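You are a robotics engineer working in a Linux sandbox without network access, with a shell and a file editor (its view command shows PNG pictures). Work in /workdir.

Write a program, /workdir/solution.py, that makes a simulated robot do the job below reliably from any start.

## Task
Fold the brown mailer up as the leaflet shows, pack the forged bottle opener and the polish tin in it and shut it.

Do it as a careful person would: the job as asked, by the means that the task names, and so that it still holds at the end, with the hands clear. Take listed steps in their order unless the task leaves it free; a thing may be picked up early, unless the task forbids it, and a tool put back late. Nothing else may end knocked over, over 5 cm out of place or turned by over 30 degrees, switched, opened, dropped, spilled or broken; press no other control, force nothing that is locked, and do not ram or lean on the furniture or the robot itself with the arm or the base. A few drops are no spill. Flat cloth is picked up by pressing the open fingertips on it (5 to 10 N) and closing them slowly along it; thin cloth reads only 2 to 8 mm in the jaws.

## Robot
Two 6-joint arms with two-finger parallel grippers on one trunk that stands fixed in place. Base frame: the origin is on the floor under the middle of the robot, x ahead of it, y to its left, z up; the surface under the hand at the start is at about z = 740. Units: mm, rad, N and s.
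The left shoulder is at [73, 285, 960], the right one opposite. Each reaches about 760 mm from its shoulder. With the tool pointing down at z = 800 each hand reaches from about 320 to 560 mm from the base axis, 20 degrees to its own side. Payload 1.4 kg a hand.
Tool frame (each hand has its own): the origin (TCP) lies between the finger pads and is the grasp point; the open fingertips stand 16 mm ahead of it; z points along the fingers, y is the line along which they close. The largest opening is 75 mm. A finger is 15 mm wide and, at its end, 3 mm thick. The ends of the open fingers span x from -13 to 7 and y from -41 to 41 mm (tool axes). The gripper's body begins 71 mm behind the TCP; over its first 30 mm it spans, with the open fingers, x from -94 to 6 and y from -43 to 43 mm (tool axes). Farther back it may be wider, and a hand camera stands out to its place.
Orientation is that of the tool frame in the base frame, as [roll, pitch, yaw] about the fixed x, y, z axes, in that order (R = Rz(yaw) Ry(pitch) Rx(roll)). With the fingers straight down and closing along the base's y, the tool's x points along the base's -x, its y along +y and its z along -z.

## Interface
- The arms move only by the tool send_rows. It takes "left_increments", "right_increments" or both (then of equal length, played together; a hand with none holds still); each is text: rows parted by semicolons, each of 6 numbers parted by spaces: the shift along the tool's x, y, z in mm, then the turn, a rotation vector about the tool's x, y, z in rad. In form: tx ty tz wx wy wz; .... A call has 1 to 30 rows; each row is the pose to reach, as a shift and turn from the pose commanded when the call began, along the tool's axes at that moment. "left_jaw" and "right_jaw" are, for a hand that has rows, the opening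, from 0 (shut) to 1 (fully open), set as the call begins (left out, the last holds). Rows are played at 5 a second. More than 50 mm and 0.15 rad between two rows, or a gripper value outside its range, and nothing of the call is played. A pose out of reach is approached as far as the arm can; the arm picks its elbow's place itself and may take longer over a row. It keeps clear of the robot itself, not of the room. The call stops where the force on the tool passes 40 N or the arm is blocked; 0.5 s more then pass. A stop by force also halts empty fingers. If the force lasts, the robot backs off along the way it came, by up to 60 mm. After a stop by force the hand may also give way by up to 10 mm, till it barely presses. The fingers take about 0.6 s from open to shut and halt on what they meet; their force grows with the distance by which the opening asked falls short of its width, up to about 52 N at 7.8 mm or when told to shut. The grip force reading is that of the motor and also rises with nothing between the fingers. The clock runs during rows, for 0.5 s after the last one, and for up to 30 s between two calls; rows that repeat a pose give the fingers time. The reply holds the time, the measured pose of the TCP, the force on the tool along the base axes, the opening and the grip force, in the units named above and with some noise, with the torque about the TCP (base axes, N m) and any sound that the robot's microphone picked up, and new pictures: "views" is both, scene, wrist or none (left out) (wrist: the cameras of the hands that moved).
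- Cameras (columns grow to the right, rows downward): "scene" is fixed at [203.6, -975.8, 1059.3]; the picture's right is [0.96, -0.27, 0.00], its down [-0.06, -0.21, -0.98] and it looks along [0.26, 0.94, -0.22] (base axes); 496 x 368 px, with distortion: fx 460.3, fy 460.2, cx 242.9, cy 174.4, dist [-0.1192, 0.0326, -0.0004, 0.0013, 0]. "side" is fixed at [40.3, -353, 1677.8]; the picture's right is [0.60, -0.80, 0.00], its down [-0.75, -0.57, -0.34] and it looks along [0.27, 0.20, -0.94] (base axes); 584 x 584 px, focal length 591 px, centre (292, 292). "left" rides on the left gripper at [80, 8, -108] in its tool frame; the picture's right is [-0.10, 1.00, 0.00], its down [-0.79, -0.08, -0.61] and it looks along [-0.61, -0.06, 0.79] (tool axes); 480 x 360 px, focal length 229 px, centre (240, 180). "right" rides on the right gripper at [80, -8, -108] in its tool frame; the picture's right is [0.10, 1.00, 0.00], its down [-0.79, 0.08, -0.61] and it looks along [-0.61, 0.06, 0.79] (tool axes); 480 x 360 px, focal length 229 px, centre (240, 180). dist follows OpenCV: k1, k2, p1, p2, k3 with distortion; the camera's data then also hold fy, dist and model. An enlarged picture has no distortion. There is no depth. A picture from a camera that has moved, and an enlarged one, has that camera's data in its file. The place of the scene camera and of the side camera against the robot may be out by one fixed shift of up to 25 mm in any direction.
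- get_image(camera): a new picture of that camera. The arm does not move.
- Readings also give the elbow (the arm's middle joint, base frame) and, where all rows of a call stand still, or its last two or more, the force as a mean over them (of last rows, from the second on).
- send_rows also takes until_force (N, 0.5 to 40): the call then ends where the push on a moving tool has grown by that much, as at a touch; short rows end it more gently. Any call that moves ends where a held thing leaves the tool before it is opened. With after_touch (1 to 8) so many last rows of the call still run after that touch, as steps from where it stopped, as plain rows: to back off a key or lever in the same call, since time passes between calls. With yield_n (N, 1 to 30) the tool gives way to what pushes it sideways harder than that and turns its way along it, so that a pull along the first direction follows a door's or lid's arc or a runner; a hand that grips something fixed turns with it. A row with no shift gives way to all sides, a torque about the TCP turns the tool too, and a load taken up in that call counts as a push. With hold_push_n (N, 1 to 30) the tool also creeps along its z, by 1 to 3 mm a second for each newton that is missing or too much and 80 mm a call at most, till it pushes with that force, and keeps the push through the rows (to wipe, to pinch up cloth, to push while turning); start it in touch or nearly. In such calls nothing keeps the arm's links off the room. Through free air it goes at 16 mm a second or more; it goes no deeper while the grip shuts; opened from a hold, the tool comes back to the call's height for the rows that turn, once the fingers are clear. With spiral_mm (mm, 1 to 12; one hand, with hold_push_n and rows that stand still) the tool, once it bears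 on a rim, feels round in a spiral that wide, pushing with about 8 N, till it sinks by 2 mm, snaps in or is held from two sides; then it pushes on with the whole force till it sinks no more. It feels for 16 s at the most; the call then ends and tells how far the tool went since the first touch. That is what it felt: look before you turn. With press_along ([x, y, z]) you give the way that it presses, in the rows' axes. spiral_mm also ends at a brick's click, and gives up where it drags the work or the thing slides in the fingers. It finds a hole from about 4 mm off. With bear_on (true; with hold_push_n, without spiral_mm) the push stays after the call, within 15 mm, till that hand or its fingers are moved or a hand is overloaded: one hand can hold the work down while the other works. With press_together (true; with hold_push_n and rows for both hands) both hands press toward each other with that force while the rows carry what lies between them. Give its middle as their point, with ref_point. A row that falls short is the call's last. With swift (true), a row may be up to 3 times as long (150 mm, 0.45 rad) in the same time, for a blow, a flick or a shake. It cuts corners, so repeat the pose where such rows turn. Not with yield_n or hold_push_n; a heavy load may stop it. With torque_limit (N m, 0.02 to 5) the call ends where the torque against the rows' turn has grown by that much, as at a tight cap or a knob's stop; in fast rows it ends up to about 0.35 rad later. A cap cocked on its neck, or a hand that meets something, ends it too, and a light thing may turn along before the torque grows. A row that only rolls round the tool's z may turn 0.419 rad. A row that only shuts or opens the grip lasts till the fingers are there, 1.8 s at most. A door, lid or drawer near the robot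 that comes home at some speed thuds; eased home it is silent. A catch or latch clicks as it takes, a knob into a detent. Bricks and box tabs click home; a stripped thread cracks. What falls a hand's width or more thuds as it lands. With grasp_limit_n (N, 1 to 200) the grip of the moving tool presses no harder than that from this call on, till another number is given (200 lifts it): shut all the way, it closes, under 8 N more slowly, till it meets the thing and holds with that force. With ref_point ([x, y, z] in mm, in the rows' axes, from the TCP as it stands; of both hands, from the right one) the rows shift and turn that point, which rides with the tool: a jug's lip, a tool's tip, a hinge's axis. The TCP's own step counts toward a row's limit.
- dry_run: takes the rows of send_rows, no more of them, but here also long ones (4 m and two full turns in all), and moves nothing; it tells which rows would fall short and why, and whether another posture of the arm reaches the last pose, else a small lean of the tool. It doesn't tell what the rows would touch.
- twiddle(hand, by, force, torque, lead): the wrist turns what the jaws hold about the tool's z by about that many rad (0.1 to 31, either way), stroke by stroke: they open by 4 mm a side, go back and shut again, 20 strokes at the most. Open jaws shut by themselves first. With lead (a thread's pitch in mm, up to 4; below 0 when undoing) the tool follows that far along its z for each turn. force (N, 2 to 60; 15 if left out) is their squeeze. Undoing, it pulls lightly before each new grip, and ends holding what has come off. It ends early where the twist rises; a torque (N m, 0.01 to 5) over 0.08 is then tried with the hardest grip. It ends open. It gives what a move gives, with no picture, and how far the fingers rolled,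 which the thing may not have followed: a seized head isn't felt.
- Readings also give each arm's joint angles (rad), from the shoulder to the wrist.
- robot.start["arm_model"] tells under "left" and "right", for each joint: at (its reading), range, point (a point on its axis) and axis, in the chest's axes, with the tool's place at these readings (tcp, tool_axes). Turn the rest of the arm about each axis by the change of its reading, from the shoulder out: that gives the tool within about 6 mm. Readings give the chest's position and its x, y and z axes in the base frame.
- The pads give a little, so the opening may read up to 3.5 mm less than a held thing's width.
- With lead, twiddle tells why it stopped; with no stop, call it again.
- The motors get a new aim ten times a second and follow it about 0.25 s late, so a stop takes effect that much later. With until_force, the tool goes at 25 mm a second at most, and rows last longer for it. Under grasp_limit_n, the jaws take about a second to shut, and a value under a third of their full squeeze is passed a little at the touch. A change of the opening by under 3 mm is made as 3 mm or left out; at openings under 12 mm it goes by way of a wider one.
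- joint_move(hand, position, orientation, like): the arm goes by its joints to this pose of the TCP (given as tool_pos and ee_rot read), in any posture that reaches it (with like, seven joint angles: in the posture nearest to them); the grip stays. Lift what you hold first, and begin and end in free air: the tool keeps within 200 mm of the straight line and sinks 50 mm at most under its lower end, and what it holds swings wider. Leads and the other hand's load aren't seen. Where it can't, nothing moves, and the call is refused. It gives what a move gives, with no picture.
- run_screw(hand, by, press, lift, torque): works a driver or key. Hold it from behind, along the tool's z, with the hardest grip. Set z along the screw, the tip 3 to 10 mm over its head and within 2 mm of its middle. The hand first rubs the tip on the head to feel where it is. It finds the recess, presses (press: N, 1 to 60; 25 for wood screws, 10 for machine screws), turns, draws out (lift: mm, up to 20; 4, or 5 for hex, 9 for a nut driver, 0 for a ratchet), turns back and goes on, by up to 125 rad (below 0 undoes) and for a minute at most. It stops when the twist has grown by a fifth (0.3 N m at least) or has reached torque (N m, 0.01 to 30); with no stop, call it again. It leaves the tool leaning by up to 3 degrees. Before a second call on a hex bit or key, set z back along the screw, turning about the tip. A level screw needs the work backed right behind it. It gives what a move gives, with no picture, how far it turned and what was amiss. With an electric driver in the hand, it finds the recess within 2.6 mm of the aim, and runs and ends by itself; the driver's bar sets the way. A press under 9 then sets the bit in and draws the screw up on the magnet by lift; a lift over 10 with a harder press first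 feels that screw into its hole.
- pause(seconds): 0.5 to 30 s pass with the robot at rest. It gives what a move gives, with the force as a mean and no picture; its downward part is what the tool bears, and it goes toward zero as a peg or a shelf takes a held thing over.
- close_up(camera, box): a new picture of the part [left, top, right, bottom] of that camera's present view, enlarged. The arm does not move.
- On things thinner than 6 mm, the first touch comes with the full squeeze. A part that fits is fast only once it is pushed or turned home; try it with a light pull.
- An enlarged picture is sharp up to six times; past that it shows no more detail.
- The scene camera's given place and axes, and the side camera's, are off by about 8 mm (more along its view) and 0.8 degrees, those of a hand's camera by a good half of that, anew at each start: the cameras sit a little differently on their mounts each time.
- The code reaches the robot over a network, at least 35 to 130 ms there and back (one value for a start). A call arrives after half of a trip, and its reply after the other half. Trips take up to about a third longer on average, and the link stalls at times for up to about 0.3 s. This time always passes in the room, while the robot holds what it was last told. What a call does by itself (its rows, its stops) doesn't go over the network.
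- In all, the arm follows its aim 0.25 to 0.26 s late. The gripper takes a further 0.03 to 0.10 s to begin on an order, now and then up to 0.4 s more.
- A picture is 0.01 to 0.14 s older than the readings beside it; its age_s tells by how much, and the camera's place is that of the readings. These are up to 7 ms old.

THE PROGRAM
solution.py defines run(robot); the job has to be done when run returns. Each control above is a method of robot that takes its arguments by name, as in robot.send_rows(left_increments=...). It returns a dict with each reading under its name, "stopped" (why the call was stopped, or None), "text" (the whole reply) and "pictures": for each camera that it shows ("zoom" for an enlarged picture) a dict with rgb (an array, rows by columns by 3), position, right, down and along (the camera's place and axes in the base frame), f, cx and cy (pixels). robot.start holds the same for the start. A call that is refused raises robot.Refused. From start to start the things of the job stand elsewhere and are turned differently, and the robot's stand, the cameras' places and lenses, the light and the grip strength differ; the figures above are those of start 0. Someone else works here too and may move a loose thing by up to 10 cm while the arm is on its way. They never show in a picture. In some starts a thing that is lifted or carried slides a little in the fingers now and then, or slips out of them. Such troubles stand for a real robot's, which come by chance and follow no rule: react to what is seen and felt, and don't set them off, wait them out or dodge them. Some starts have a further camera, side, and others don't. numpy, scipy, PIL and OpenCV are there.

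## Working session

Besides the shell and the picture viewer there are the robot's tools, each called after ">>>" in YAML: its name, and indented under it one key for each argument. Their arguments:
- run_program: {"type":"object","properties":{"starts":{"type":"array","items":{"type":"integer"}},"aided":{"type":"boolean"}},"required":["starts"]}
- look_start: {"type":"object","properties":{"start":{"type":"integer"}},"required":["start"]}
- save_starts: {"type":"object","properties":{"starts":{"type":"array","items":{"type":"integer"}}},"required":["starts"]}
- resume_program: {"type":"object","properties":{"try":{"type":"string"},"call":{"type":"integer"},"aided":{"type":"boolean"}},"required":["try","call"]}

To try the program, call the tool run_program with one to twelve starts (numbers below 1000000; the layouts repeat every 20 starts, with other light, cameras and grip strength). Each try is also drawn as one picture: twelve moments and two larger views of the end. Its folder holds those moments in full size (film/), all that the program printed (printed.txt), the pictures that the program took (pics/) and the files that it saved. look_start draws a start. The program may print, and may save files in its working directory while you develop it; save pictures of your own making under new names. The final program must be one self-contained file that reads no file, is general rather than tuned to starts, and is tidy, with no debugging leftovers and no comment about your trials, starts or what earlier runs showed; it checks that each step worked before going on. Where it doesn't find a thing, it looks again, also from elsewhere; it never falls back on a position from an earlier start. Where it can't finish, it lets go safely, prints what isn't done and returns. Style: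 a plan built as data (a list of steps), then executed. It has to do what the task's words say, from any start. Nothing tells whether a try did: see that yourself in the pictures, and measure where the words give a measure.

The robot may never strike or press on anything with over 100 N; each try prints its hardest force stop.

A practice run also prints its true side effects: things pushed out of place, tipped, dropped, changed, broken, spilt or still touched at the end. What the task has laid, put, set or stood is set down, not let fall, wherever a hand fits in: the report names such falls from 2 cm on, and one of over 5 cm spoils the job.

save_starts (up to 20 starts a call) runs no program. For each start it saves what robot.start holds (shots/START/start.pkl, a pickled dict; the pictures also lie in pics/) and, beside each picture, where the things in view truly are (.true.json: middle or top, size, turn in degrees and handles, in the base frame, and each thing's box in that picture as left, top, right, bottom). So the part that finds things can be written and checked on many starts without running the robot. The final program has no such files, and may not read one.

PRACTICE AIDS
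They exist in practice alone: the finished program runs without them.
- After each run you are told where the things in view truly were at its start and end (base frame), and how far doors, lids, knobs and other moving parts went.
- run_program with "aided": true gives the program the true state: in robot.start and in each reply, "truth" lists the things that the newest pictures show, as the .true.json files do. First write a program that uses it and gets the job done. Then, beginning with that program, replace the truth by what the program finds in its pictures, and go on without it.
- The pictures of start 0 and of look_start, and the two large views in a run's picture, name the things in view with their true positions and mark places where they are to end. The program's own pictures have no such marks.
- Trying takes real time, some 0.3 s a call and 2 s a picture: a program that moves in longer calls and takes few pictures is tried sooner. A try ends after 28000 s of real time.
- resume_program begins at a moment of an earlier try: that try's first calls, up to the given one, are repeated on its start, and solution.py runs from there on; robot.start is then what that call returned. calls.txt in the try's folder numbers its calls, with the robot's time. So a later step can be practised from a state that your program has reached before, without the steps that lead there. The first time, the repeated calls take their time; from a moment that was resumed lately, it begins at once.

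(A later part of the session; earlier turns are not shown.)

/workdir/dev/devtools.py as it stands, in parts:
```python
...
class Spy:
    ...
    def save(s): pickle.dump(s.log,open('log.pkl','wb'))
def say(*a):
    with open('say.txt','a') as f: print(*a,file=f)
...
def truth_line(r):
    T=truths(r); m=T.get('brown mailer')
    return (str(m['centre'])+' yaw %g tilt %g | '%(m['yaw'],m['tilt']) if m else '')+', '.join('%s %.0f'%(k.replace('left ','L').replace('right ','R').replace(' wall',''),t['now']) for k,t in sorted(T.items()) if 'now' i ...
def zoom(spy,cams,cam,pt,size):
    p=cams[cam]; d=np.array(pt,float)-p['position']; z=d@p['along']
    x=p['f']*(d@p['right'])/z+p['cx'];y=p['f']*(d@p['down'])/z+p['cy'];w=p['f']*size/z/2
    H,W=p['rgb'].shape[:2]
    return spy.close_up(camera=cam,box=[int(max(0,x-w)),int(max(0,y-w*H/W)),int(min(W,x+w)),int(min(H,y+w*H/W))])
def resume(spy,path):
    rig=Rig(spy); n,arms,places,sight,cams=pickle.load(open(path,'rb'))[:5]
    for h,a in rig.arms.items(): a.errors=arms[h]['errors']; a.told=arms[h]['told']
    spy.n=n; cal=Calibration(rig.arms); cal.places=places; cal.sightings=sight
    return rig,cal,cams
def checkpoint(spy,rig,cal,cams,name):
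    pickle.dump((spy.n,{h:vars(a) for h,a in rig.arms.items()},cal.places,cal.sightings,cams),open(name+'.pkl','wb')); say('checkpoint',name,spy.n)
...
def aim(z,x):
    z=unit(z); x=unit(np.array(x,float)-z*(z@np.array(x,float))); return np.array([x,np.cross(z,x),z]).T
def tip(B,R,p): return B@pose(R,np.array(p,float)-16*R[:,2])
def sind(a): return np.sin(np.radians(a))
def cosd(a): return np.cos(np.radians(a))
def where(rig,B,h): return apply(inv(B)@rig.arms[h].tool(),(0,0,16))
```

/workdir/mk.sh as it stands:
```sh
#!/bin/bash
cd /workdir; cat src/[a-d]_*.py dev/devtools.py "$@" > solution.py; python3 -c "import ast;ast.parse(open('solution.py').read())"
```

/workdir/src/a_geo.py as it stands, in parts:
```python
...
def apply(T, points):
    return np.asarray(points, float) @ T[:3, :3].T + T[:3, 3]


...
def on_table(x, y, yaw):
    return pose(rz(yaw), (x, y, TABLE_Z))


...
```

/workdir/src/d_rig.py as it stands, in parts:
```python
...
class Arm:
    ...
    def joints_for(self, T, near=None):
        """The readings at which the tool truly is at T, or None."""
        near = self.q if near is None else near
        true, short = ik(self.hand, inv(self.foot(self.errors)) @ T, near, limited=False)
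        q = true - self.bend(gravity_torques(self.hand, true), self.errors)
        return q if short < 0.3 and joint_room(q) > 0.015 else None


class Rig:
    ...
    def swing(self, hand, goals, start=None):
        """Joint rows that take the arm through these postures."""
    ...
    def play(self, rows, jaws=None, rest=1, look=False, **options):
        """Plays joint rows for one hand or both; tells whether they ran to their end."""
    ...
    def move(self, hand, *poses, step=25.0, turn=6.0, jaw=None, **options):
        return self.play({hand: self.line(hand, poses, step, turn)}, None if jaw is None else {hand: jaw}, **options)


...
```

View /workdir/start0/pics/000_side.png

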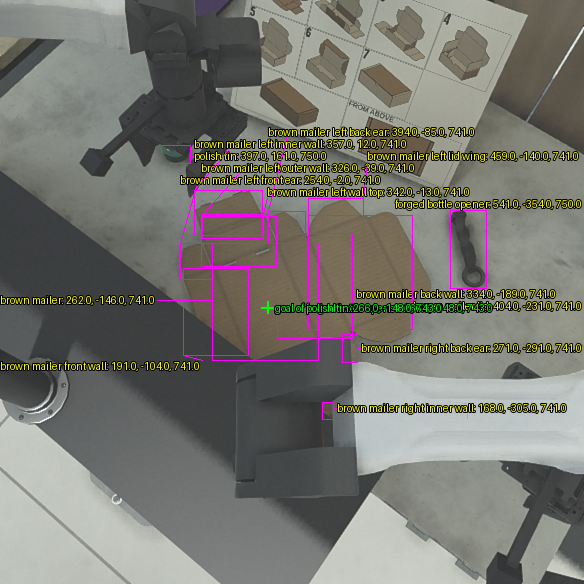

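```bash
cd /workdir && cat runs/012_start4/say.txt; ls runs/012_start4 runs/012_start4/pics | head -50; python3 - <<'E'
import json
d=json.load(open('shots/4/pics/000_side.true.json')) if False else None
import glob
for f in glob.glob('shots/4/**/*.true.json',recursive=True)[:1]:
    d=json.load(open(f)); print(f); 
    for t in (d if isinstance(d,list) else d.get('things',d)): print(t)
E
```

```text
 right [78.9 13.7  3. ] [-0.7 -7.2 18.9]
 left [ -71.9 -118.3   -0.3] [-1.  -0.1  3.8]
 left [ -72.2 -113.3   -0.3] [-5.7  1.4  6.4]
10 left [ -70.8 -104.6    8.2] [ 0.2 -0.6 -1.4]
20 left [-69.  -99.3  16.8] [-0.1 -0.6 -1.1]
30 left [-69.2 -96.5  25.2] [-0.2 -0.7 -1.4]
30 [351.0, -42.0, 741.0] yaw -95 tilt 0 | front 1
50 left [-69.5 -83.5  38.2] [-0.9  0.2 -0.8]
50 [351.0, -42.0, 741.0] yaw -95 tilt 0 | front 1
70 left [-69.3 -71.7  40.4] [-1.7  2.1  0.5]
at 70 [351.0, -42.0, 741.0] yaw -95 tilt 0 | front 1
10 left [-69.4 -98.5   9.5] [-0.1  0.7  1.3]
back [351.0, -41.0, 741.0] yaw -95 tilt 0 | front 1
90 left [-70.  -57.9  43.4] [-2.3  2.2  0.3]
at 90 [351.0, -41.0, 741.0] yaw -95 tilt 0 | front 1
25 left [-70.2 -95.7  20.8] [0.4 0.4 1.2]
back [351.0, -41.0, 741.0] yaw -95 tilt 0 | front 1
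105 left [-69.4 -46.8  42.2] [-2.   2.5  0.6]
at 105 [351.0, -41.0, 741.0] yaw -95 tilt 0 | front 1
40 left [-70.2 -89.4  29.1] [ 1.1 -1.1 -0.1]
back [351.0, -41.0, 741.0] yaw -95 tilt 0 | front 1
120 left [-69.9 -36.2  38.4] [-2.1  2.1  0.6]
at 120 [351.0, -41.0, 741.0] yaw -95 tilt 0 | front 1
55 left [-69.7 -80.9  35.9] [ 1.3 -1.1 -0.4]
back [351.0, -41.0, 741.0] yaw -95 tilt 0 | front 1
135 left [-70.1 -27.4  32. ] [-2.2  2.   0.7]
at 135 [351.0, -40.0, 741.0] yaw -95 tilt 0 | front 1
70 left [-70.6 -71.8  41. ] [ 1.9 -2.3 -1.1]
back [351.0, -40.0, 741.0] yaw -95 tilt 0 | front 1
10 s [351.0, -40.0, 741.0] yaw -95 tilt 0 | front 1
40 s [350.0, -39.0, 741.0] yaw -96 tilt 0 | front 1
checkpoint s 44
runs/012_start4:
calls.txt
film
film.png
log.pkl
pics
printed.txt
s.pkl
say.txt
solution.py

runs/012_start4/pics:
016_left.json
016_left.png
016_right.json
016_right.png
027_zoom.json
027_zoom.png
030_zoom.json
030_zoom.png
032_zoom.json
032_zoom.png
035_zoom.json
035_zoom.png
037_zoom.json
037_zoom.png
040_zoom.json
040_zoom.png
042_zoom.json
042_zoom.png
045_zoom.json
045_zoom.png
047_zoom.json
047_zoom.png
050_zoom.json
050_zoom.png
052_zoom.json
052_zoom.png
055_zoom.json
055_zoom.png
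058_zoom.json
058_zoom.png
061_zoom.json
061_zoom.png
shots/4/pics/000_side.true.json
{'name': 'brown mailer', 'centre': [350.0, -43.0, 741.0], 'size': [196.0, 113.0, 3.0], 'yaw': -95.0, 'tilt': 0, 'foot_top_z': [740.0, 743.0], 'box': [141, 264, 286, 404]}
{'name': 'forged bottle opener', 'centre': [582.0, -356.0, 750.0], 'size': [133.0, 38.0, 21.0], 'yaw': -98.0, 'tilt': 0, 'foot_top_z': [740.0, 761.0], 'box': [434, 298, 507, 369]}
{'name': 'brown mailer inside', 'top': [354.0, -43.0, 743.0], 'size': [152.0, 86.0], 'yaw': -95.0}
{'name': 'polish tin', 'centre': [524.0, 154.0, 750.0], 'size': [50.0, 50.0, 20.0], 'yaw': -44.0, 'tilt': 0, 'foot_top_z': [740.0, 760.0], 'box': [168, 155, 200, 188]}
{'name': 'brown mailer left inner wall', 'centre': [365.0, 141.0, 741.0], 'handles': [[366.0, 159.0, 741.0]], 'moves': 'turns', 'axis': [1.0, -0.08, 0.0], 'pivot': [363.0, 115.0, 741.0], 'now': 0.0, 'shut_open': [90.0, 0.0], 'box': [93, 221, 163, 291]}
{'name': 'brown mailer right inner wall', 'centre': [335.0, -227.0, 741.0], 'handles': [[333.0, -245.0, 741.0]], 'moves': 'turns', 'axis': [-1.0, 0.08, 0.0], 'pivot': [337.0, -201.0, 741.0], 'now': 0.0, 'shut_open': [90.0, 0.0], 'box': [267, 376, 339, 451]}
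{'name': 'brown mailer left wall top', 'centre': [362.0, 111.0, 741.0], 'moves': 'turns', 'axis': [1.0, -0.08, 0.0], 'pivot': [362.0, 108.0, 741.0], 'now': 0.0, 'shut_open': [90.0, 0.0], 'box': [115, 241, 166, 293]}
{'name': 'brown mailer right wall top', 'centre': [337.0, -197.0, 741.0], 'moves': 'turns', 'axis': [-1.0, 0.08, 0.0], 'pivot': [338.0, -194.0, 741.0], 'now': 0.0, 'shut_open': [90.0, 0.0], 'box': [264, 373, 315, 430]}
{'name': 'brown mailer left front ear', 'centre': [278.0, 83.0, 741.0], 'handles': [[284.0, 102.0, 741.0]], 'moves': 'turns', 'axis': [1.0, -0.08, 0.0], 'pivot': [274.0, 58.0, 741.0], 'now': -0.0, 'shut_open': [90.0, 0.0], 'box': [102, 300, 141, 343]}
{'name': 'brown mailer left outer wall', 'centre': [360.0, 82.0, 741.0], 'moves': 'turns', 'axis': [1.0, -0.08, 0.0], 'pivot': [358.0, 55.0, 741.0], 'now': -0.0, 'shut_open': [90.0, 0.0], 'box': [116, 241, 192, 317]}
{'name': 'brown mailer right front ear', 'centre': [259.0, -156.0, 741.0], 'handles': [[261.0, -176.0, 741.0]], 'moves': 'turns', 'axis': [-1.0, 0.08, 0.0], 'pivot': [259.0, -131.0, 741.0], 'now': -0.0, 'shut_open': [90.0, 0.0], 'box': [211, 404, 257, 444]}
{'name': 'brown mailer right outer wall', 'centre': [340.0, -168.0, 741.0], 'moves': 'turns', 'axis': [-1.0, 0.08, 0.0], 'pivot': [342.0, -141.0, 741.0], 'now': -0.0, 'shut_open': [90.0, 0.0], 'box': [236, 347, 314, 429]}
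{'name': 'brown mailer left back ear', 'centre': [441.0, 70.0, 741.0], 'handles': [[439.0, 90.0, 741.0]], 'moves': 'turns', 'axis': [1.0, -0.08, 0.0], 'pivot': [441.0, 45.0, 741.0], 'now': 0.0, 'shut_open': [90.0, 0.0], 'box': [173, 228, 216, 263]}
```

```bash
cd /workdir && cat > dev/x2.py <<'E'
def run(robot):
    spy=Spy(robot)
    try:
        rig,cal,cams=resume(spy,'/workdir/runs/008_start4/state.pkl'); B=on_table(*cal.places[0])
        def snap(tag,pt=(-60,-50,20),size=330,cam='scene'):
            spy.tag=tag; r=zoom(spy,cams,cam,apply(B,pt),size); say(tag,truth_line(r))
        def st(h,tag=''): say(tag,h,where(rig,B,h),rig.arms[h].force)
        RH=aim((-sind(20),0,-cosd(20)),(0,-1,0))
        RE=aim((sind(15),0,-cosd(15)),(0,-1,0))
        rig.play({'right':rig.swing('right',[rig.arms['right'].joints_for(tip(B,RH,(70,-40,40)))]),'left':rig.swing('left',[rig.arms['left'].joints_for(tip(B,RE,(-157,-75,60)))])},jaws={'left':0,'right':0})
        rig.move('right',tip(B,RH,(70,-40,10)),tip(B,RH,(70,-40,-10)),step=10,rest=3); st('right')
        rig.move('left',tip(B,RE,(-157,-75,10)),tip(B,RE,(-157,-75,-0.5)),step=8,rest=3); st('left')
        arc=lambda a,d=0,r=55:tip(B,RE,(-94.8-r*cosd(a)+d,-75,r*sind(a)-0.5))
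        rig.move('left',arc(0,18),step=4,rest=3); st('left')
        rig.move('left',*[arc(a,18) for a in (5,10,15)],step=3,rest=3); st('left',15); snap('15')
        rig.move('left',*[arc(a,18) for a in (20,25,30,35)],step=3,rest=3); st('left',35); snap('35')
        P=lambda u,w=30:tip(B,RE,(u,-75,w))
        rig.move('left',P(-150),step=5,rest=3); snap('released')
        for u in (-112,-97,-84,-70,-50):
            rig.move('left',P(u),step=5,rest=3); st('left',u); snap('at %d'%u)
            rig.move('left',P(-150),step=15,rest=3); snap('back')
        spy.pause(seconds=10); snap('10 s')
        spy.pause(seconds=30); snap('40 s')
        rig.move('left',P(-150,80))
        RW=aim((0,sind(3),-cosd(3)),(-1,0,0))
        rig.play({'left':rig.swing('left',[rig.arms['left'].joints_for(tip(B,RW,(-40,-115,80)))])})
        rig.move('left',tip(B,RW,(-40,-115,10)),tip(B,RW,(-40,-115,-.5)),step=8,rest=3); st('left')
        arc=lambda a,d=0,r=55:tip(B,RW,(-40,-56.4-r*cosd(a)+d,r*sind(a)-0.5))
        rig.move('left',arc(0,22),step=4,rest=3); st('left')
        rig.move('left',*[arc(a,22) for a in (5,10,15)],step=3,rest=3); st('left',15); snap('15')
        rig.move('left',*[arc(a,22) for a in (20,25,30,35)],step=3,rest=3); st('left',35); snap('35')
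        P=lambda v,w=30:tip(B,RW,(-40,v,w))
        rig.move('left',P(-112),step=5,rest=3); snap('released')
        for v in (-72,-58,-42,-25):
            rig.move('left',P(v),step=5,rest=3); st('left',v); snap('at %d'%v)
            rig.move('left',P(-112),step=15,rest=3); snap('back')
        checkpoint(spy,rig,cal,cams,'s')
    finally: spy.save()
E
./mk.sh dev/x2.py
```

```text
(no output)
```

>>> resume_program:
  try: "008_start4"
  call: 10
  aided: true

```text
start 4: the program ran to its end; ended at 161 s after 60 calls; force stops 1, the hardest at 42 N; side effects: wares box is still touched; picture: runs/013_start4/film.png
truly, at the start (base frame, mm): brown mailer middle [350.0, -43.0, 741.0], turned -95.0 degrees; forged bottle opener middle [582.0, -356.0, 750.0], turned -98.0 degrees; brown mailer inside top [354.0, -43.0, 743.0], turned -95.0 degrees; polish tin middle [524.0, 154.0, 750.0], turned -44.0 degrees; brown mailer left inner wall middle [365.0, 141.0, 741.0], turned to 0.0 degrees (shut 90.0, open 0.0); brown mailer right inner wall middle [335.0, -227.0, 741.0], turned to 0.0 degrees (shut 90.0, open 0.0); brown mailer left wall top middle [362.0, 111.0, 741.0], turned to 0.0 degrees (shut 90.0, open 0.0); brown mailer right wall top middle [337.0, -197.0, 741.0], turned to 0.0 degrees (shut 90.0, open 0.0); brown mailer left front ear middle [278.0, 83.0, 741.0], turned to -0.0 degrees (shut 90.0, open 0.0); brown mailer left outer wall middle [360.0, 82.0, 741.0], turned to -0.0 degrees (shut 90.0, open 0.0); brown mailer right front ear middle [259.0, -156.0, 741.0], turned to -0.0 degrees (shut 90.0, open 0.0); brown mailer right outer wall middle [340.0, -168.0, 741.0], turned to -0.0 degrees (shut 90.0, open 0.0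); brown mailer left back ear middle [441.0, 70.0, 741.0], turned to 0.0 degrees (shut 90.0, open 0.0)
truly, at the end (base frame, mm): brown mailer middle [358.0, -48.0, 741.0], turned -100.0 degrees; forged bottle opener middle [582.0, -356.0, 750.0], turned -98.0 degrees; brown mailer inside top [362.0, -48.0, 743.0], turned -100.0 degrees; polish tin middle [524.0, 154.0, 750.0], turned -44.0 degrees; brown mailer right front ear middle [257.0, -152.0, 742.0], turned to 0.0 degrees (shut 90.0, open 0.0); brown mailer front wall middle [276.0, -34.0, 742.0], turned to 0.9 degrees (shut 90.0, open 0.0); brown mailer right outer wall middle [336.0, -171.0, 742.0], turned to 0.0 degrees (shut 90.0, open 0.0); brown mailer right wall top middle [331.0, -200.0, 742.0], turned to -0.0 degrees (shut 90.0, open 0.0); brown mailer left front ear middle [298.0, 84.0, 742.0], turned to 0.0 degrees (shut 90.0, open 0.0); brown mailer right inner wall middle [326.0, -229.0, 742.0], turned to -0.0 degrees (shut 90.0, open 0.0); brown mailer right back ear middle [418.0, -179.0, 742.0], turned to 0.0 degrees (shut 90.0, open 0.0); brown mailer back wall middle [440.0, -62.0, 742.0], turned to -0.0 degrees (shut 90.0, open 0.0); brown mailer left outer wall middle [379.0, 76.0, 742.0], turned to 0.0 degrees (shut 90.0, open 0.0); brown mailer left wall top middle [384.0, 105.0, 742.0], turned to -0.0 degrees (shut 90.0, open 0.0); brown mailer left inner wall middle [389.0, 134.0, 742.0], turned to -0.0 degrees (shut 90.0, open 0.0); brown mailer right lid wing middle [503.0, -181.0, 742.0], turned to 0.0 degrees (shut 90.0, open 0.0)
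truly, parts that move: brown mailer left inner wall turns from 90 (shut) to 0 (open) degrees: 0 at the start, 0 to 0 on the way, -0 at the end; brown mailer right inner wall turns from 90 (shut) to 0 (open) degrees: 0 at the start, 0 to 0 on the way, -0 at the end; brown mailer left wall top turns from 90 (shut) to 0 (open) degrees: 0 at the start, 0 to 0 on the way, -0 at the end; brown mailer right wall top turns from 90 (shut) to 0 (open) degrees: 0 at the start, 0 to 0 on the way, -0 at the end; brown mailer left front ear turns from 90 (shut) to 0 (open) degrees: -0 at the start, -0 to -0 on the way, 0 at the end; brown mailer left outer wall turns from 90 (shut) to 0 (open) degrees: -0 at the start, -0 to -0 on the way, 0 at the end; brown mailer right front ear turns from 90 (shut) to 0 (open) degrees: -0 at the start, -0 to 0.1 on the way, 0 at the end; brown mailer right outer wall turns from 90 (shut) to 0 (open) degrees: -0 at the start, -0 to 0.1 on the way, 0 at the end
```

```bash
cd /workdir && cat runs/013*/say.txt
```

```text
  !! 12 stopped in row 7 (right hand): the force on the tool passed its limit at 42 N (the readings are from after the stop); the commanded pose is now the measured one []
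 right [ 66.4 -44.3   3.8] [  0.7 -14.7  37.5]
 left [-158.   -77.6   -0.2] [-1.2  0.1  2.7]
 left [-154.4  -80.5   -0.9] [ 3.2 11.9 17.9]
15 left [-132.6  -78.7   11.9] [ 0.3  2.3 -2.2]
15 [348.0, -43.0, 741.0] yaw -94 tilt 0 | 
35 left [-121.5  -75.5   29.1] [ 0.3  0.1 -1.9]
35 [348.0, -43.0, 741.0] yaw -94 tilt 0 | 
released [348.0, -43.0, 741.0] yaw -94 tilt 0 | 
-112 left [-111.4  -77.2   29. ] [-1.7  1.7  0.9]
at -112 [348.0, -43.0, 741.0] yaw -94 tilt 0 | 
back [348.0, -43.0, 741.0] yaw -94 tilt 0 | 
-97 left [-95.6 -77.4  29.8] [-1.7  1.5  0.4]
at -97 [348.0, -43.0, 741.0] yaw -94 tilt 0 | 
back [348.0, -43.0, 741.0] yaw -94 tilt 0 | 
-84 left [-83.6 -77.4  30.8] [-1.9  2.2  0.8]
at -84 [348.0, -43.0, 741.0] yaw -94 tilt 0 | 
back [348.0, -43.0, 741.0] yaw -94 tilt 0 | 
-70 left [-69.1 -76.4  30.5] [-2.   1.6  0.8]
at -70 [348.0, -43.0, 741.0] yaw -94 tilt 0 | 
back [348.0, -43.0, 741.0] yaw -94 tilt 0 | 
-50 left [-49.2 -77.2  30.6] [-2.2  2.1  0.8]
at -50 [348.0, -43.0, 741.0] yaw -94 tilt 0 | 
back [348.0, -43.0, 741.0] yaw -94 tilt 0 | 
10 s [348.0, -43.0, 741.0] yaw -94 tilt 0 | 
40 s [349.0, -43.0, 741.0] yaw -94 tilt 0 | 
 left [ -39.2 -118.     0.7] [-0.9  2.1  4.2]
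 left [ -45.6 -101.     0.5] [-4.1  2.9  2.4]
15 left [-41.1 -91.2  11.9] [ 0.1 -1.2 -1.4]
15 [358.0, -48.0, 741.0] yaw -100 tilt 0 | 
35 left [-38.5 -82.3  29.8] [-0.5  0.1 -1.9]
35 [358.0, -48.0, 741.0] yaw -100 tilt 0 | 
released [358.0, -48.0, 741.0] yaw -100 tilt 0 | 
-72 left [-38.4 -75.4  29.7] [-2.1  2.5  0.6]
at -72 [358.0, -48.0, 741.0] yaw -100 tilt 0 | 
back [358.0, -48.0, 741.0] yaw -100 tilt 0 | 
  !! 59 None ['left hand out of reach, approached as far as the arm can: row 11 (row 11: the arm would meet the other arm; short by 7.0 mm and 0.0 rad)']
-58 left [-38.3 -66.3  29.8] [-1.9  2.   0.7]
at -58 [358.0, -48.0, 741.0] yaw -100 tilt 0 | 
back [358.0, -48.0, 741.0] yaw -100 tilt 0 | 
  !! 63 None ['left hand out of reach, approached as far as the arm can: row 11 (row 11: the arm would meet the other arm; short by 9.0 mm and 0.0 rad)']
-42 left [-39.4 -66.1  30.6] [-2.   1.4  0.5]
at -42 [358.0, -48.0, 741.0] yaw -100 tilt 0 | 
back [358.0, -48.0, 741.0] yaw -100 tilt 0 | 
  !! 67 None ['left hand out of reach, approached as far as the arm can: row 12 (row 12: the arm would meet the other arm; short by 6.0 mm and 0.0 rad)']
-25 left [-40.6 -61.   29.6] [-2.5  1.7  0.6]
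at -25 [358.0, -48.0, 741.0] yaw -100 tilt 0 | 
back [358.0, -48.0, 741.0] yaw -100 tilt 0 | 
checkpoint s 70
```

```bash
cd /workdir && cat > dev/x2.py <<'E'
def press(rig,B,h,R,u,v,force=22,top=3):
    rig.move(h,tip(B,R,(u,v,top+8)),step=15,rest=0); w=top-4
    for i in range(4):
        rig.move(h,tip(B,R,(u,v,w)),step=6,rest=2); f=rig.arms[h].force[2]
        if f>force-3: break
        w-=np.clip((force-f)/3,1,5)
    say('press',h,w,where(rig,B,h),rig.arms[h].force)
def run(robot):
    spy=Spy(robot)
    try:
        rig,cal,cams=resume(spy,'/workdir/runs/008_start4/state.pkl'); B=on_table(*cal.places[0])
        def snap(tag,pt=(-60,-50,20),size=330,cam='scene'):
            spy.tag=tag; r=zoom(spy,cams,cam,apply(B,pt),size); say(tag,where(rig,B,'left'),rig.arms['left'].force,truth_line(r))
        def st(h,tag=''): say(tag,h,where(rig,B,h),rig.arms[h].force)
        RH=aim((-sind(15),0,-cosd(15)),(0,-1,0))
        RE=aim((0,0,-1),(0,-1,0))
        rig.play({'right':rig.swing('right',[rig.arms['right'].joints_for(tip(B,RH,(80,-40,40)))]),'left':rig.swing('left',[rig.arms['left'].joints_for(tip(B,RE,(-157,-75,60)))])},jaws={'left':0,'right':0})
        press(rig,B,'right',RH,80,-40)
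        rig.move('left',tip(B,RE,(-157,-75,10)),tip(B,RE,(-157,-75,0.3)),step=8,rest=3); st('left')
        arc=lambda a,d=0,r=55:tip(B,RE,(-94.8-r*cosd(a)+d,-75,r*sind(a)+0.3))
        rig.move('left',arc(0,18),step=4,rest=3); st('left')
        rig.move('left',*[arc(a,18) for a in (5,10,15)],step=3,rest=3); snap('15')
        rig.move('left',*[arc(a,18) for a in (20,25,30,35)],step=3,rest=3); snap('35')
        P=lambda u,w=30:tip(B,RE,(u,-75,w))
        rig.move('left',P(-150),step=5,rest=3); snap('released')
        for u in (-112,-97,-84,-70,-50):
            rig.move('left',P(u),step=5,rest=3); snap('at %d'%u)
            rig.move('left',P(-150),step=15,rest=3); snap('back')
        spy.pause(seconds=30); snap('30 s')
        rig.move('left',P(-150,80))
        RW=aim((0,sind(3),-cosd(3)),(-1,0,0))
        rig.play({'left':rig.swing('left',[rig.arms['left'].joints_for(tip(B,RW,(-60,-115,80)))])})
        rig.move('left',tip(B,RW,(-60,-115,10)),tip(B,RW,(-60,-115,.3)),step=8,rest=3); st('left')
        arc=lambda a,d=0,r=55:tip(B,RW,(-60,-56.4-r*cosd(a)+d,r*sind(a)+0.3))
        rig.move('left',arc(0,20),step=4,rest=3); st('left')
        rig.move('left',*[arc(a,20) for a in (5,10,15)],step=3,rest=3); snap('15')
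        rig.move('left',*[arc(a,20) for a in (20,25,30,35)],step=3,rest=3); snap('35')
        P=lambda v,w=30:tip(B,RW,(-60,v,w))
        rig.move('left',P(-112),step=5,rest=3); snap('released')
        for v in (-72,-58,-42):
            rig.move('left',P(v),step=5,rest=3); snap('at %d'%v)
            rig.move('left',P(-112),step=15,rest=3); snap('back')
        checkpoint(spy,rig,cal,cams,'s')
    finally: spy.save()
E
./mk.sh dev/x2.py
```

```text
(no output)
```

>>> resume_program:
  try: "008_start4"
  call: 10
  aided: true

```text
start 4: the program ran to its end; ended at 148 s after 56 calls; force stops 0; side effects: wares box is still touched; picture: runs/014_start4/film.png
truly, at the start (base frame, mm): brown mailer middle [350.0, -43.0, 741.0], turned -95.0 degrees; forged bottle opener middle [582.0, -356.0, 750.0], turned -98.0 degrees; brown mailer inside top [354.0, -43.0, 743.0], turned -95.0 degrees; polish tin middle [524.0, 154.0, 750.0], turned -44.0 degrees; brown mailer left inner wall middle [365.0, 141.0, 741.0], turned to 0.0 degrees (shut 90.0, open 0.0); brown mailer right inner wall middle [335.0, -227.0, 741.0], turned to 0.0 degrees (shut 90.0, open 0.0); brown mailer left wall top middle [362.0, 111.0, 741.0], turned to 0.0 degrees (shut 90.0, open 0.0); brown mailer right wall top middle [337.0, -197.0, 741.0], turned to 0.0 degrees (shut 90.0, open 0.0); brown mailer left front ear middle [278.0, 83.0, 741.0], turned to -0.0 degrees (shut 90.0, open 0.0); brown mailer left outer wall middle [360.0, 82.0, 741.0], turned to -0.0 degrees (shut 90.0, open 0.0); brown mailer right front ear middle [259.0, -156.0, 741.0], turned to -0.0 degrees (shut 90.0, open 0.0); brown mailer right outer wall middle [340.0, -168.0, 741.0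], turned to -0.0 degrees (shut 90.0, open 0.0); brown mailer left back ear middle [441.0, 70.0, 741.0], turned to 0.0 degrees (shut 90.0, open 0.0)
truly, at the end (base frame, mm): brown mailer middle [354.0, -41.0, 741.0], turned -98.0 degrees; forged bottle opener middle [582.0, -356.0, 750.0], turned -98.0 degrees; brown mailer inside top [358.0, -42.0, 743.0], turned -98.0 degrees; polish tin middle [524.0, 154.0, 750.0], turned -44.0 degrees; brown mailer right front ear middle [257.0, -148.0, 742.0], turned to 0.1 degrees (shut 90.0, open 0.0); brown mailer right outer wall middle [337.0, -165.0, 742.0], turned to 0.1 degrees (shut 90.0, open 0.0); brown mailer front wall middle [272.0, -29.0, 742.0], turned to 1.0 degrees (shut 90.0, open 0.0); brown mailer right wall top middle [333.0, -194.0, 742.0], turned to -0.0 degrees (shut 90.0, open 0.0); brown mailer left front ear middle [290.0, 89.0, 742.0], turned to 0.1 degrees (shut 90.0, open 0.0); brown mailer right inner wall middle [328.0, -223.0, 742.0], turned to -0.0 degrees (shut 90.0, open 0.0); brown mailer right back ear middle [418.0, -171.0, 741.0], turned to 0.0 degrees (shut 90.0, open 0.0); brown mailer left outer wall middle [372.0, 83.0, 742.0], turned to -0.0 degrees (shut 90.0, open 0.0); brown mailer back wall middle [437.0, -53.0, 742.0], turned to -0.0 degrees (shut 90.0, open 0.0); brown mailer left wall top middle [376.0, 112.0, 742.0], turned to -0.0 degrees (shut 90.0, open 0.0); brown mailer left inner wall middle [380.0, 141.0, 742.0], turned to -0.0 degrees (shut 90.0, open 0.0); brown mailer right lid wing middle [504.0, -169.0, 741.0], turned to 0.0 degrees (shut 90.0, open 0.0)
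truly, parts that move: brown mailer left inner wall turns from 90 (shut) to 0 (open) degrees: 0 at the start, 0 to 0 on the way, -0 at the end; brown mailer right inner wall turns from 90 (shut) to 0 (open) degrees: 0 at the start, 0 to 0 on the way, -0 at the end; brown mailer left wall top turns from 90 (shut) to 0 (open) degrees: 0 at the start, 0 to 0 on the way, -0 at the end; brown mailer right wall top turns from 90 (shut) to 0 (open) degrees: 0 at the start, 0 to 0 on the way, -0 at the end; brown mailer left front ear turns from 90 (shut) to 0 (open) degrees: -0 at the start, -0 to 14.3 on the way, 0.1 at the end; brown mailer left outer wall turns from 90 (shut) to 0 (open) degrees: -0 at the start, -0 to -0 on the way, -0 at the end; brown mailer right front ear turns from 90 (shut) to 0 (open) degrees: -0 at the start, -0 to 0.1 on the way, 0.1 at the end; brown mailer right outer wall turns from 90 (shut) to 0 (open) degrees: -0 at the start, -0 to 0.1 on the way, 0.1 at the end
```

```bash
cd /workdir && cat runs/014*/say.txt
```

```text
press right -5.4366666666666665 [ 80.  -41.4   2.1] [-0.3 -6.4 23.6]
 left [-157.3  -75.3    0.6] [-1.4  0.6  1.2]
 left [-145.7  -75.7    0.7] [-0.8  6.2  1.1]
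15 [-143.9  -78.5   13.1] [ 1.1  4.  -2. ] [348.0, -42.0, 741.0] yaw -94 tilt 0 | Lfront ear 14
35 [-124.1  -75.1   29.3] [-0.   0.5 -1.4] [348.0, -42.0, 741.0] yaw -94 tilt 0 | 
released [-150.8  -75.5   28.5] [ 1.9 -1.6 -1.3] [348.0, -42.0, 741.0] yaw -94 tilt 0 | 
at -112 [-112.9  -74.9   29.9] [-1.8  2.   0.8] [348.0, -41.0, 741.0] yaw -94 tilt 0 | 
back [-149.8  -73.8   28.6] [ 2.5 -1.7 -1.1] [348.0, -41.0, 741.0] yaw -94 tilt 0 | 
at -97 [-97.5 -75.2  30. ] [-1.6  2.   0.3] [348.0, -41.0, 741.0] yaw -94 tilt 0 | 
back [-151.6  -76.9   27.8] [ 2.4 -1.7 -1.2] [348.0, -41.0, 741.0] yaw -94 tilt 0 | 
at -84 [-84.8 -74.2  30.5] [-1.9  2.1  0.8] [348.0, -41.0, 741.0] yaw -94 tilt 0 | 
back [-150.3  -76.1   30. ] [ 2.2 -1.5 -1.3] [348.0, -41.0, 741.0] yaw -94 tilt 0 | 
at -70 [-70.1 -74.   30. ] [-1.8  2.3  0.6] [348.0, -41.0, 741.0] yaw -94 tilt 0 | 
back [-152.1  -74.8   29.8] [ 2.3 -1.7 -1.1] [348.0, -41.0, 741.0] yaw -94 tilt 0 | 
at -50 [-50.7 -74.9  29.3] [-1.9  2.5  0.5] [348.0, -41.0, 741.0] yaw -94 tilt 0 | 
back [-150.8  -74.3   28.8] [ 2.3 -1.9 -1.1] [348.0, -40.0, 741.0] yaw -94 tilt 0 | 
30 s [-150.8  -74.3   28.8] [ 2.3 -1.9 -1.1] [348.0, -40.0, 741.0] yaw -94 tilt 0 | 
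 left [ -60.8 -116.5    0.4] [-0.5  0.7  1.6]
 left [ -65.6 -102.5    1.5] [-4.   3.   1.4]
15 [-60.  -92.   14.7] [-0.3 -0.2 -1.5] [354.0, -42.0, 741.0] yaw -98 tilt 0 | front 1
35 [-58.3 -84.6  31.4] [-0.1 -0.2 -1.4] [354.0, -42.0, 741.0] yaw -98 tilt 0 | front 1
released [ -60.7 -114.    29.2] [ 2.  -1.5 -1.5] [354.0, -41.0, 741.0] yaw -98 tilt 0 | front 1
at -72 [-58.7 -73.6  30.6] [-1.6  2.   0.4] [354.0, -41.0, 741.0] yaw -98 tilt 0 | front 1
back [ -60.5 -113.8   28.1] [ 1.  -1.7 -2. ] [354.0, -41.0, 741.0] yaw -98 tilt 0 | front 1
at -58 [-59.3 -58.6  31.3] [-1.9  2.4  0.7] [354.0, -41.0, 741.0] yaw -98 tilt 0 | front 1
back [ -60.6 -112.7   28.3] [ 1.3 -2.4 -1.1] [354.0, -41.0, 741.0] yaw -98 tilt 0 | front 1
at -42 [-59.8 -42.5  30.3] [-2.   2.2  0.5] [354.0, -41.0, 741.0] yaw -98 tilt 0 | front 1
back [ -61.5 -114.4   29.2] [ 1.3 -2.2 -1.3] [354.0, -41.0, 741.0] yaw -98 tilt 0 | front 1
checkpoint s 66
```

```bash
cd /workdir && cat >> dev/devtools.py <<'E'
def press(rig,B,h,R,u,v,force=22,top=3):
    rig.move(h,tip(B,R,(u,v,top+8)),step=15,rest=0); w=top-4
    for i in range(4):
        rig.move(h,tip(B,R,(u,v,w)),step=6,rest=2); f=rig.arms[h].force[2]
        if f>force-3: break
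        w-=np.clip((force-f)/3,1,5)
    say('press',h,w,where(rig,B,h),rig.arms[h].force)
def goto(rig,poses,jaws=None,**k):
    return rig.play({h:rig.swing(h,[rig.arms[h].joints_for(T)]) for h,T in poses.items()},jaws=jaws,**k)
E
cat > dev/x2.py <<'E'
def run(robot):
    spy=Spy(robot)
    try:
        rig,cal,cams=resume(spy,'/workdir/runs/008_start4/state.pkl'); B=on_table(*cal.places[0])
        def snap(tag,pt=(-60,-50,20),size=330,cam='scene'):
            spy.tag=tag; r=zoom(spy,cams,cam,apply(B,pt),size); say(tag,where(rig,B,'left'),rig.arms['left'].force,truth_line(r))
        def st(h,tag=''): say(tag,h,where(rig,B,h),rig.arms[h].force)
        RH=aim((-sind(15),0,-cosd(15)),(0,-1,0))
        RE=aim((0,0,-1),(0,-1,0))
        goto(rig,{'right':tip(B,RH,(80,-45,40)),'left':tip(B,RE,(-157,-72,60))},{'left':0,'right':0})
        press(rig,B,'right',RH,80,-45)
        rig.move('left',tip(B,RE,(-157,-72,10)),tip(B,RE,(-157,-72,0)),step=8,rest=3); st('left')
        arc=lambda a,d=0,r=55:tip(B,RE,(-94.8-r*cosd(a)+d,-72,52*sind(a)))
        rig.move('left',arc(0,22),step=5,rest=2); st('left')
        rig.move('left',*[arc(a,22) for a in (8,16,24,32,38)],tip(B,RE,(-105,-72,30)),step=15,rest=1); snap('up')
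        P=lambda u,w=30:tip(B,RE,(u,-72,w))
        rig.move('left',P(-150),step=10,rest=1); snap('released')
        for u in (-97,-84,-70,-50):
            rig.move('left',P(u),step=10,rest=3); snap('at %d'%u)
            rig.move('left',P(-150),step=15,rest=1); snap('back')
        spy.pause(seconds=30); snap('30 s')
        rig.move('left',P(-150,80)); rig.move('right',tip(B,RH,(80,-45,80)))
        RW=aim((0,sind(3),-cosd(3)),(-1,0,0))
        RH=aim((-sind(10),0,-cosd(10)),(0,1,0))
        RH=aim((0,0,-1),(-1,0,0))
        goto(rig,{'left':tip(B,RW,(-30,-115,80))})
        goto(rig,{'right':tip(B,RH,(-30,130,60))})
        press(rig,B,'right',RH,-30,130,28)
        rig.move('left',tip(B,RW,(-30,-116,10)),tip(B,RW,(-30,-116,0)),step=8,rest=3); st('left')
        arc=lambda a,d=0,r=55:tip(B,RW,(-30,-56.4-r*cosd(a)+d,52*sind(a)))
        rig.move('left',arc(0,26),step=5,rest=2); st('left')
        P=lambda v,w=30:tip(B,RW,(-30,v,w))
        rig.move('left',*[arc(a,26) for a in (8,16,24,32,38)],P(-66),step=15,rest=1); snap('up')
        rig.move('left',P(-112),step=10,rest=1); snap('released')
        for v in (-58,-42,-25):
            rig.move('left',P(v),step=10,rest=3); snap('at %d'%v)
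            rig.move('left',P(-112),step=15,rest=1); snap('back')
        checkpoint(spy,rig,cal,cams,'s')
    finally: spy.save()
E
./mk.sh dev/x2.py
```

```text
(no output)
```

>>> resume_program:
  try: "008_start4"
  call: 10
  aided: true

```text
start 4: the program crashed; ended at 103 s after 31 calls; force stops 0; side effects: none; picture: runs/015_start4/film.png
truly, at the start (base frame, mm): brown mailer middle [350.0, -43.0, 741.0], turned -95.0 degrees; forged bottle opener middle [582.0, -356.0, 750.0], turned -98.0 degrees; brown mailer inside top [354.0, -43.0, 743.0], turned -95.0 degrees; polish tin middle [524.0, 154.0, 750.0], turned -44.0 degrees; brown mailer left inner wall middle [365.0, 141.0, 741.0], turned to 0.0 degrees (shut 90.0, open 0.0); brown mailer right inner wall middle [335.0, -227.0, 741.0], turned to 0.0 degrees (shut 90.0, open 0.0); brown mailer left wall top middle [362.0, 111.0, 741.0], turned to 0.0 degrees (shut 90.0, open 0.0); brown mailer right wall top middle [337.0, -197.0, 741.0], turned to 0.0 degrees (shut 90.0, open 0.0); brown mailer left front ear middle [278.0, 83.0, 741.0], turned to -0.0 degrees (shut 90.0, open 0.0); brown mailer left outer wall middle [360.0, 82.0, 741.0], turned to -0.0 degrees (shut 90.0, open 0.0); brown mailer right front ear middle [259.0, -156.0, 741.0], turned to -0.0 degrees (shut 90.0, open 0.0); brown mailer right outer wall middle [340.0, -168.0, 741.0], turned to -0.0 degrees (shut 90.0, open 0.0); brown mailer left back ear middle [441.0, 70.0, 741.0], turned to 0.0 degrees (shut 90.0, open 0.0)
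truly, at the end (base frame, mm): brown mailer middle [348.0, -40.0, 742.0], turned -94.0 degrees; forged bottle opener middle [582.0, -356.0, 750.0], turned -98.0 degrees; brown mailer inside top [352.0, -40.0, 743.0], turned -94.0 degrees; polish tin middle [524.0, 154.0, 750.0], turned -44.0 degrees; brown mailer front wall middle [265.0, -34.0, 742.0], turned to 0.1 degrees (shut 90.0, open 0.0); brown mailer right front ear middle [258.0, -154.0, 742.0], turned to 0.1 degrees (shut 90.0, open 0.0); brown mailer right outer wall middle [339.0, -164.0, 742.0], turned to 0.1 degrees (shut 90.0, open 0.0); brown mailer right wall top middle [337.0, -194.0, 742.0], turned to -0.0 degrees (shut 90.0, open 0.0); brown mailer left front ear middle [274.0, 84.0, 748.0], turned to 15.2 degrees (shut 90.0, open 0.0); brown mailer right inner wall middle [335.0, -223.0, 742.0], turned to -0.0 degrees (shut 90.0, open 0.0); brown mailer right back ear middle [421.0, -164.0, 742.0], turned to 0.0 degrees (shut 90.0, open 0.0); brown mailer left outer wall middle [356.0, 85.0, 742.0], turned to 0.0 degrees (shut 90.0, open 0.0); brown mailer back wall middle [431.0, -45.0, 742.0], turned to -0.0 degrees (shut 90.0, open 0.0); brown mailer left wall top middle [358.0, 115.0, 742.0], turned to -0.0 degrees (shut 90.0, open 0.0); brown mailer left inner wall middle [360.0, 144.0, 742.0], turned to -0.0 degrees (shut 90.0, open 0.0); brown mailer right lid wing middle [506.0, -157.0, 742.0], turned to 0.0 degrees (shut 90.0, open 0.0)
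truly, parts that move: brown mailer left inner wall turns from 90 (shut) to 0 (open) degrees: 0 at the start, 0 to 0 on the way, -0 at the end; brown mailer right inner wall turns from 90 (shut) to 0 (open) degrees: 0 at the start, 0 to 0 on the way, -0 at the end; brown mailer left wall top turns from 90 (shut) to 0 (open) degrees: 0 at the start, 0 to 0 on the way, -0 at the end; brown mailer right wall top turns from 90 (shut) to 0 (open) degrees: 0 at the start, 0 to 0 on the way, -0 at the end; brown mailer left front ear turns from 90 (shut) to 0 (open) degrees: -0 at the start, -0 to 38.4 on the way, 15.2 at the end; brown mailer left outer wall turns from 90 (shut) to 0 (open) degrees: -0 at the start, -0 to -0 on the way, 0 at the end; brown mailer right front ear turns from 90 (shut) to 0 (open) degrees: -0 at the start, -0 to 0.1 on the way, 0.1 at the end; brown mailer right outer wall turns from 90 (shut) to 0 (open) degrees: -0 at the start, -0 to 0.1 on the way, 0.1 at the end
Traceback (most recent call last):
  File "solution.py", line 646, in run
    goto(rig,{'right':tip(B,RH,(-30,130,60))})
    ~~~~^^^^^^^^^^^^^^^^^^^^^^^^^^^^^^^^^^^^^^
  File "solution.py", line 619, in goto
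    return rig.play({h:rig.swing(h,[rig.arms[h].joints_for(T)]) for h,T in poses.items()},jaws=jaws,**k)
                       ~~~~~~~~~^^^^^^^^^^^^^^^^^^^^^^^^^^^^^^^
  File "solution.py", line 498, in swing
    fine = [fk(hand, last + (q - last) * s) for s in np.linspace(0, 1, 9)]
                             ~~^~~~~~
TypeError: unsupported operand type(s) for -: 'NoneType' and 'float'
```

```bash
cd /workdir && cat runs/015*/say.txt
```

```text
press right -5.066666666666666 [ 79.5 -46.3   2.1] [ 0.1 -6.2 23.6]
 left [-157.2  -71.8    0.4] [-0.6 -0.4  1.7]
 left [-145.6  -74.2   -0.1] [-0.2  7.7  2.4]
up [-133.5  -77.6   32.4] [0.3 9.9 5.3] [348.0, -41.0, 741.0] yaw -94 tilt 0 | Lfront ear 38
released [-152.4  -72.7   28.6] [ 1.9 -1.  -0.9] [348.0, -41.0, 741.0] yaw -94 tilt 0 | Lfront ear 15
at -97 [-97.7 -71.9  29.2] [-2.   2.3  0.8] [348.0, -41.0, 741.0] yaw -94 tilt 0 | Lfront ear 15
back [-149.9  -71.7   27.5] [ 2.  -1.5 -0.4] [348.0, -41.0, 741.0] yaw -94 tilt 0 | Lfront ear 15
at -84 [-85.5 -71.6  30.3] [-1.3  1.3  0.7] [348.0, -41.0, 741.0] yaw -94 tilt 0 | Lfront ear 15
back [-151.5  -74.7   29.8] [ 0.9 -2.3 -0.4] [348.0, -41.0, 741.0] yaw -94 tilt 0 | Lfront ear 15
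at -70 [-70.2 -73.4  29.8] [-2.3  2.2  0.2] [348.0, -41.0, 741.0] yaw -94 tilt 0 | Lfront ear 15
back [-151.3  -71.7   29. ] [ 2.3 -0.4 -1.3] [348.0, -41.0, 741.0] yaw -94 tilt 0 | Lfront ear 15
at -50 [-50.5 -73.   29.8] [-1.8  2.5  0.8] [348.0, -41.0, 741.0] yaw -94 tilt 0 | Lfront ear 15
back [-152.3  -73.5   28.7] [ 2.3 -0.6 -1.2] [348.0, -41.0, 741.0] yaw -94 tilt 0 | Lfront ear 15
30 s [-152.3  -73.5   28.7] [ 2.3 -0.6 -1.2] [348.0, -40.0, 741.0] yaw -94 tilt 0 | Lfront ear 15
```

```bash
cd /workdir && cat > dev/x2.py <<'E'
def run(robot):
    spy=Spy(robot)
    try:
        rig,cal,cams=resume(spy,'/workdir/runs/008_start4/state.pkl'); B=on_table(*cal.places[0])
        def snap(tag,pt=(-60,-50,20),size=330,cam='scene'):
            spy.tag=tag; r=zoom(spy,cams,cam,apply(B,pt),size); say(tag,where(rig,B,'left'),rig.arms['left'].force,truth_line(r))
        def st(h,tag=''): say(tag,h,where(rig,B,h),rig.arms[h].force)
        RW=aim((0,sind(3),-cosd(3)),(-1,0,0))
        RH=aim((0,0,-1),(1,0,0))
        goto(rig,{'left':tip(B,RW,(-30,-115,80)),'right':tip(B,RH,(-30,130,60))},{'left':0,'right':0})
        press(rig,B,'right',RH,-30,130,28)
        rig.move('left',tip(B,RW,(-30,-116,10)),tip(B,RW,(-30,-116,0)),step=8,rest=3); st('left')
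        arc=lambda a,d=0,r=55:tip(B,RW,(-30,-56.4-r*cosd(a)+d,52*sind(a)))
        rig.move('left',arc(0,26),step=5,rest=2); st('left')
        P=lambda v,w=30:tip(B,RW,(-30,v,w))
        rig.move('left',*[arc(a,d) for a,d in ((8,26),(16,26),(24,26),(32,24),(42,20),(52,16),(65,10))],step=15,rest=1); snap('up')
        rig.move('left',P(-115,45),step=10,rest=1); snap('released')
        rig.move('left',P(-112,15),P(-95,20),P(-80,30),step=10,rest=1); snap('again')
        for v in (-58,-42,-25):
            rig.move('left',P(v),step=10,rest=3); snap('at %d'%v)
            rig.move('left',P(-105),step=15,rest=1); snap('back')
        checkpoint(spy,rig,cal,cams,'s')
    finally: spy.save()
E
./mk.sh dev/x2.py
```

```text
(no output)
```

>>> resume_program:
  try: "008_start4"
  call: 10
  aided: true

```text
start 4: the program crashed; ended at 33 s after 0 calls; force stops 0; side effects: none; picture: runs/016_start4/film.png
truly, at the start (base frame, mm): brown mailer middle [350.0, -43.0, 741.0], turned -95.0 degrees; forged bottle opener middle [582.0, -356.0, 750.0], turned -98.0 degrees; brown mailer inside top [354.0, -43.0, 743.0], turned -95.0 degrees; polish tin middle [524.0, 154.0, 750.0], turned -44.0 degrees; brown mailer left inner wall middle [365.0, 141.0, 741.0], turned to 0.0 degrees (shut 90.0, open 0.0); brown mailer right inner wall middle [335.0, -227.0, 741.0], turned to 0.0 degrees (shut 90.0, open 0.0); brown mailer left wall top middle [362.0, 111.0, 741.0], turned to 0.0 degrees (shut 90.0, open 0.0); brown mailer right wall top middle [337.0, -197.0, 741.0], turned to 0.0 degrees (shut 90.0, open 0.0); brown mailer left front ear middle [278.0, 83.0, 741.0], turned to -0.0 degrees (shut 90.0, open 0.0); brown mailer left outer wall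 middle [360.0, 82.0, 741.0], turned to -0.0 degrees (shut 90.0, open 0.0); brown mailer right front ear middle [259.0, -156.0, 741.0], turned to -0.0 degrees (shut 90.0, open 0.0); brown mailer right outer wall middle [340.0, -168.0, 741.0], turned to -0.0 degrees (shut 90.0, open 0.0); brown mailer left back ear middle [441.0, 70.0, 741.0], turned to 0.0 degrees (shut 90.0, open 0.0)
truly, at the end (base frame, mm): brown mailer middle [350.0, -43.0, 741.0], turned -95.0 degrees; forged bottle opener middle [582.0, -356.0, 750.0], turned -98.0 degrees; brown mailer inside top [354.0, -43.0, 743.0], turned -95.0 degrees; polish tin middle [524.0, 154.0, 750.0], turned -44.0 degrees; brown mailer right back ear middle [422.0, -169.0, 741.0], turned to 0.0 degrees (shut 90.0, open 0.0); brown mailer left wall top middle [362.0, 111.0, 741.0], turned to 0.0 degrees (shut 90.0, open 0.0); brown mailer left outer wall middle [360.0, 82.0, 741.0], turned to -0.0 degrees (shut 90.0, open 0.0); brown mailer right outer wall middle [340.0, -168.0, 741.0], turned to -0.0 degrees (shut 90.0, open 0.0); brown mailer left inner wall middle [365.0, 141.0, 741.0], turned to 0.0 degrees (shut 90.0, open 0.0); brown mailer left back ear middle [441.0, 70.0, 741.0], turned to 0.0 degrees (shut 90.0, open 0.0); brown mailer right wall top middle [337.0, -197.0, 741.0], turned to 0.0 degrees (shut 90.0, open 0.0); brown mailer right inner wall middle [335.0, -227.0, 741.0], turned to 0.0 degrees (shut 90.0, open 0.0); brown mailer right lid wing middle [506.0, -162.0, 741.0], turned to 0.0 degrees (shut 90.0, open 0.0); brown mailer left front ear middle [278.0, 83.0, 741.0], turned to -0.0 degrees (shut 90.0, open 0.0); brown mailer back wall middle [433.0, -50.0, 741.0], turned to -0.0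 degrees (shut 90.0, open 0.0); brown mailer right front ear middle [259.0, -156.0, 741.0], turned to -0.0 degrees (shut 90.0, open 0.0)
truly, parts that move: brown mailer left inner wall turns from 90 (shut) to 0 (open) degrees: 0 at the start, 0 to 0 on the way, 0 at the end; brown mailer right inner wall turns from 90 (shut) to 0 (open) degrees: 0 at the start, 0 to 0 on the way, 0 at the end; brown mailer left wall top turns from 90 (shut) to 0 (open) degrees: 0 at the start, 0 to 0 on the way, 0 at the end; brown mailer right wall top turns from 90 (shut) to 0 (open) degrees: 0 at the start, 0 to 0 on the way, 0 at the end; brown mailer left front ear turns from 90 (shut) to 0 (open) degrees: -0 at the start, -0 to -0 on the way, -0 at the end; brown mailer left outer wall turns from 90 (shut) to 0 (open) degrees: -0 at the start, -0 to -0 on the way, -0 at the end; brown mailer right front ear turns from 90 (shut) to 0 (open) degrees: -0 at the start, -0 to -0 on the way, -0 at the end; brown mailer right outer wall turns from 90 (shut) to 0 (open) degrees: -0 at the start, -0 to -0 on the way, -0 at the end
Traceback (most recent call last):
  File "solution.py", line 629, in run
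    goto(rig,{'left':tip(B,RW,(-30,-115,80)),'right':tip(B,RH,(-30,130,60))},{'left':0,'right':0})
    ~~~~^^^^^^^^^^^^^^^^^^^^^^^^^^^^^^^^^^^^^^^^^^^^^^^^^^^^^^^^^^^^^^^^^^^^^^^^^^^^^^^^^^^^^^^^^^
  File "solution.py", line 619, in goto
    return rig.play({h:rig.swing(h,[rig.arms[h].joints_for(T)]) for h,T in poses.items()},jaws=jaws,**k)
                       ~~~~~~~~~^^^^^^^^^^^^^^^^^^^^^^^^^^^^^^^
  File "solution.py", line 498, in swing
    fine = [fk(hand, last + (q - last) * s) for s in np.linspace(0, 1, 9)]
                             ~~^~~~~~
TypeError: unsupported operand type(s) for -: 'NoneType' and 'float'
```

```bash
cd /workdir && cat runs/016*/say.txt
```

```text
cat: 'runs/016*/say.txt': No such file or directory
```

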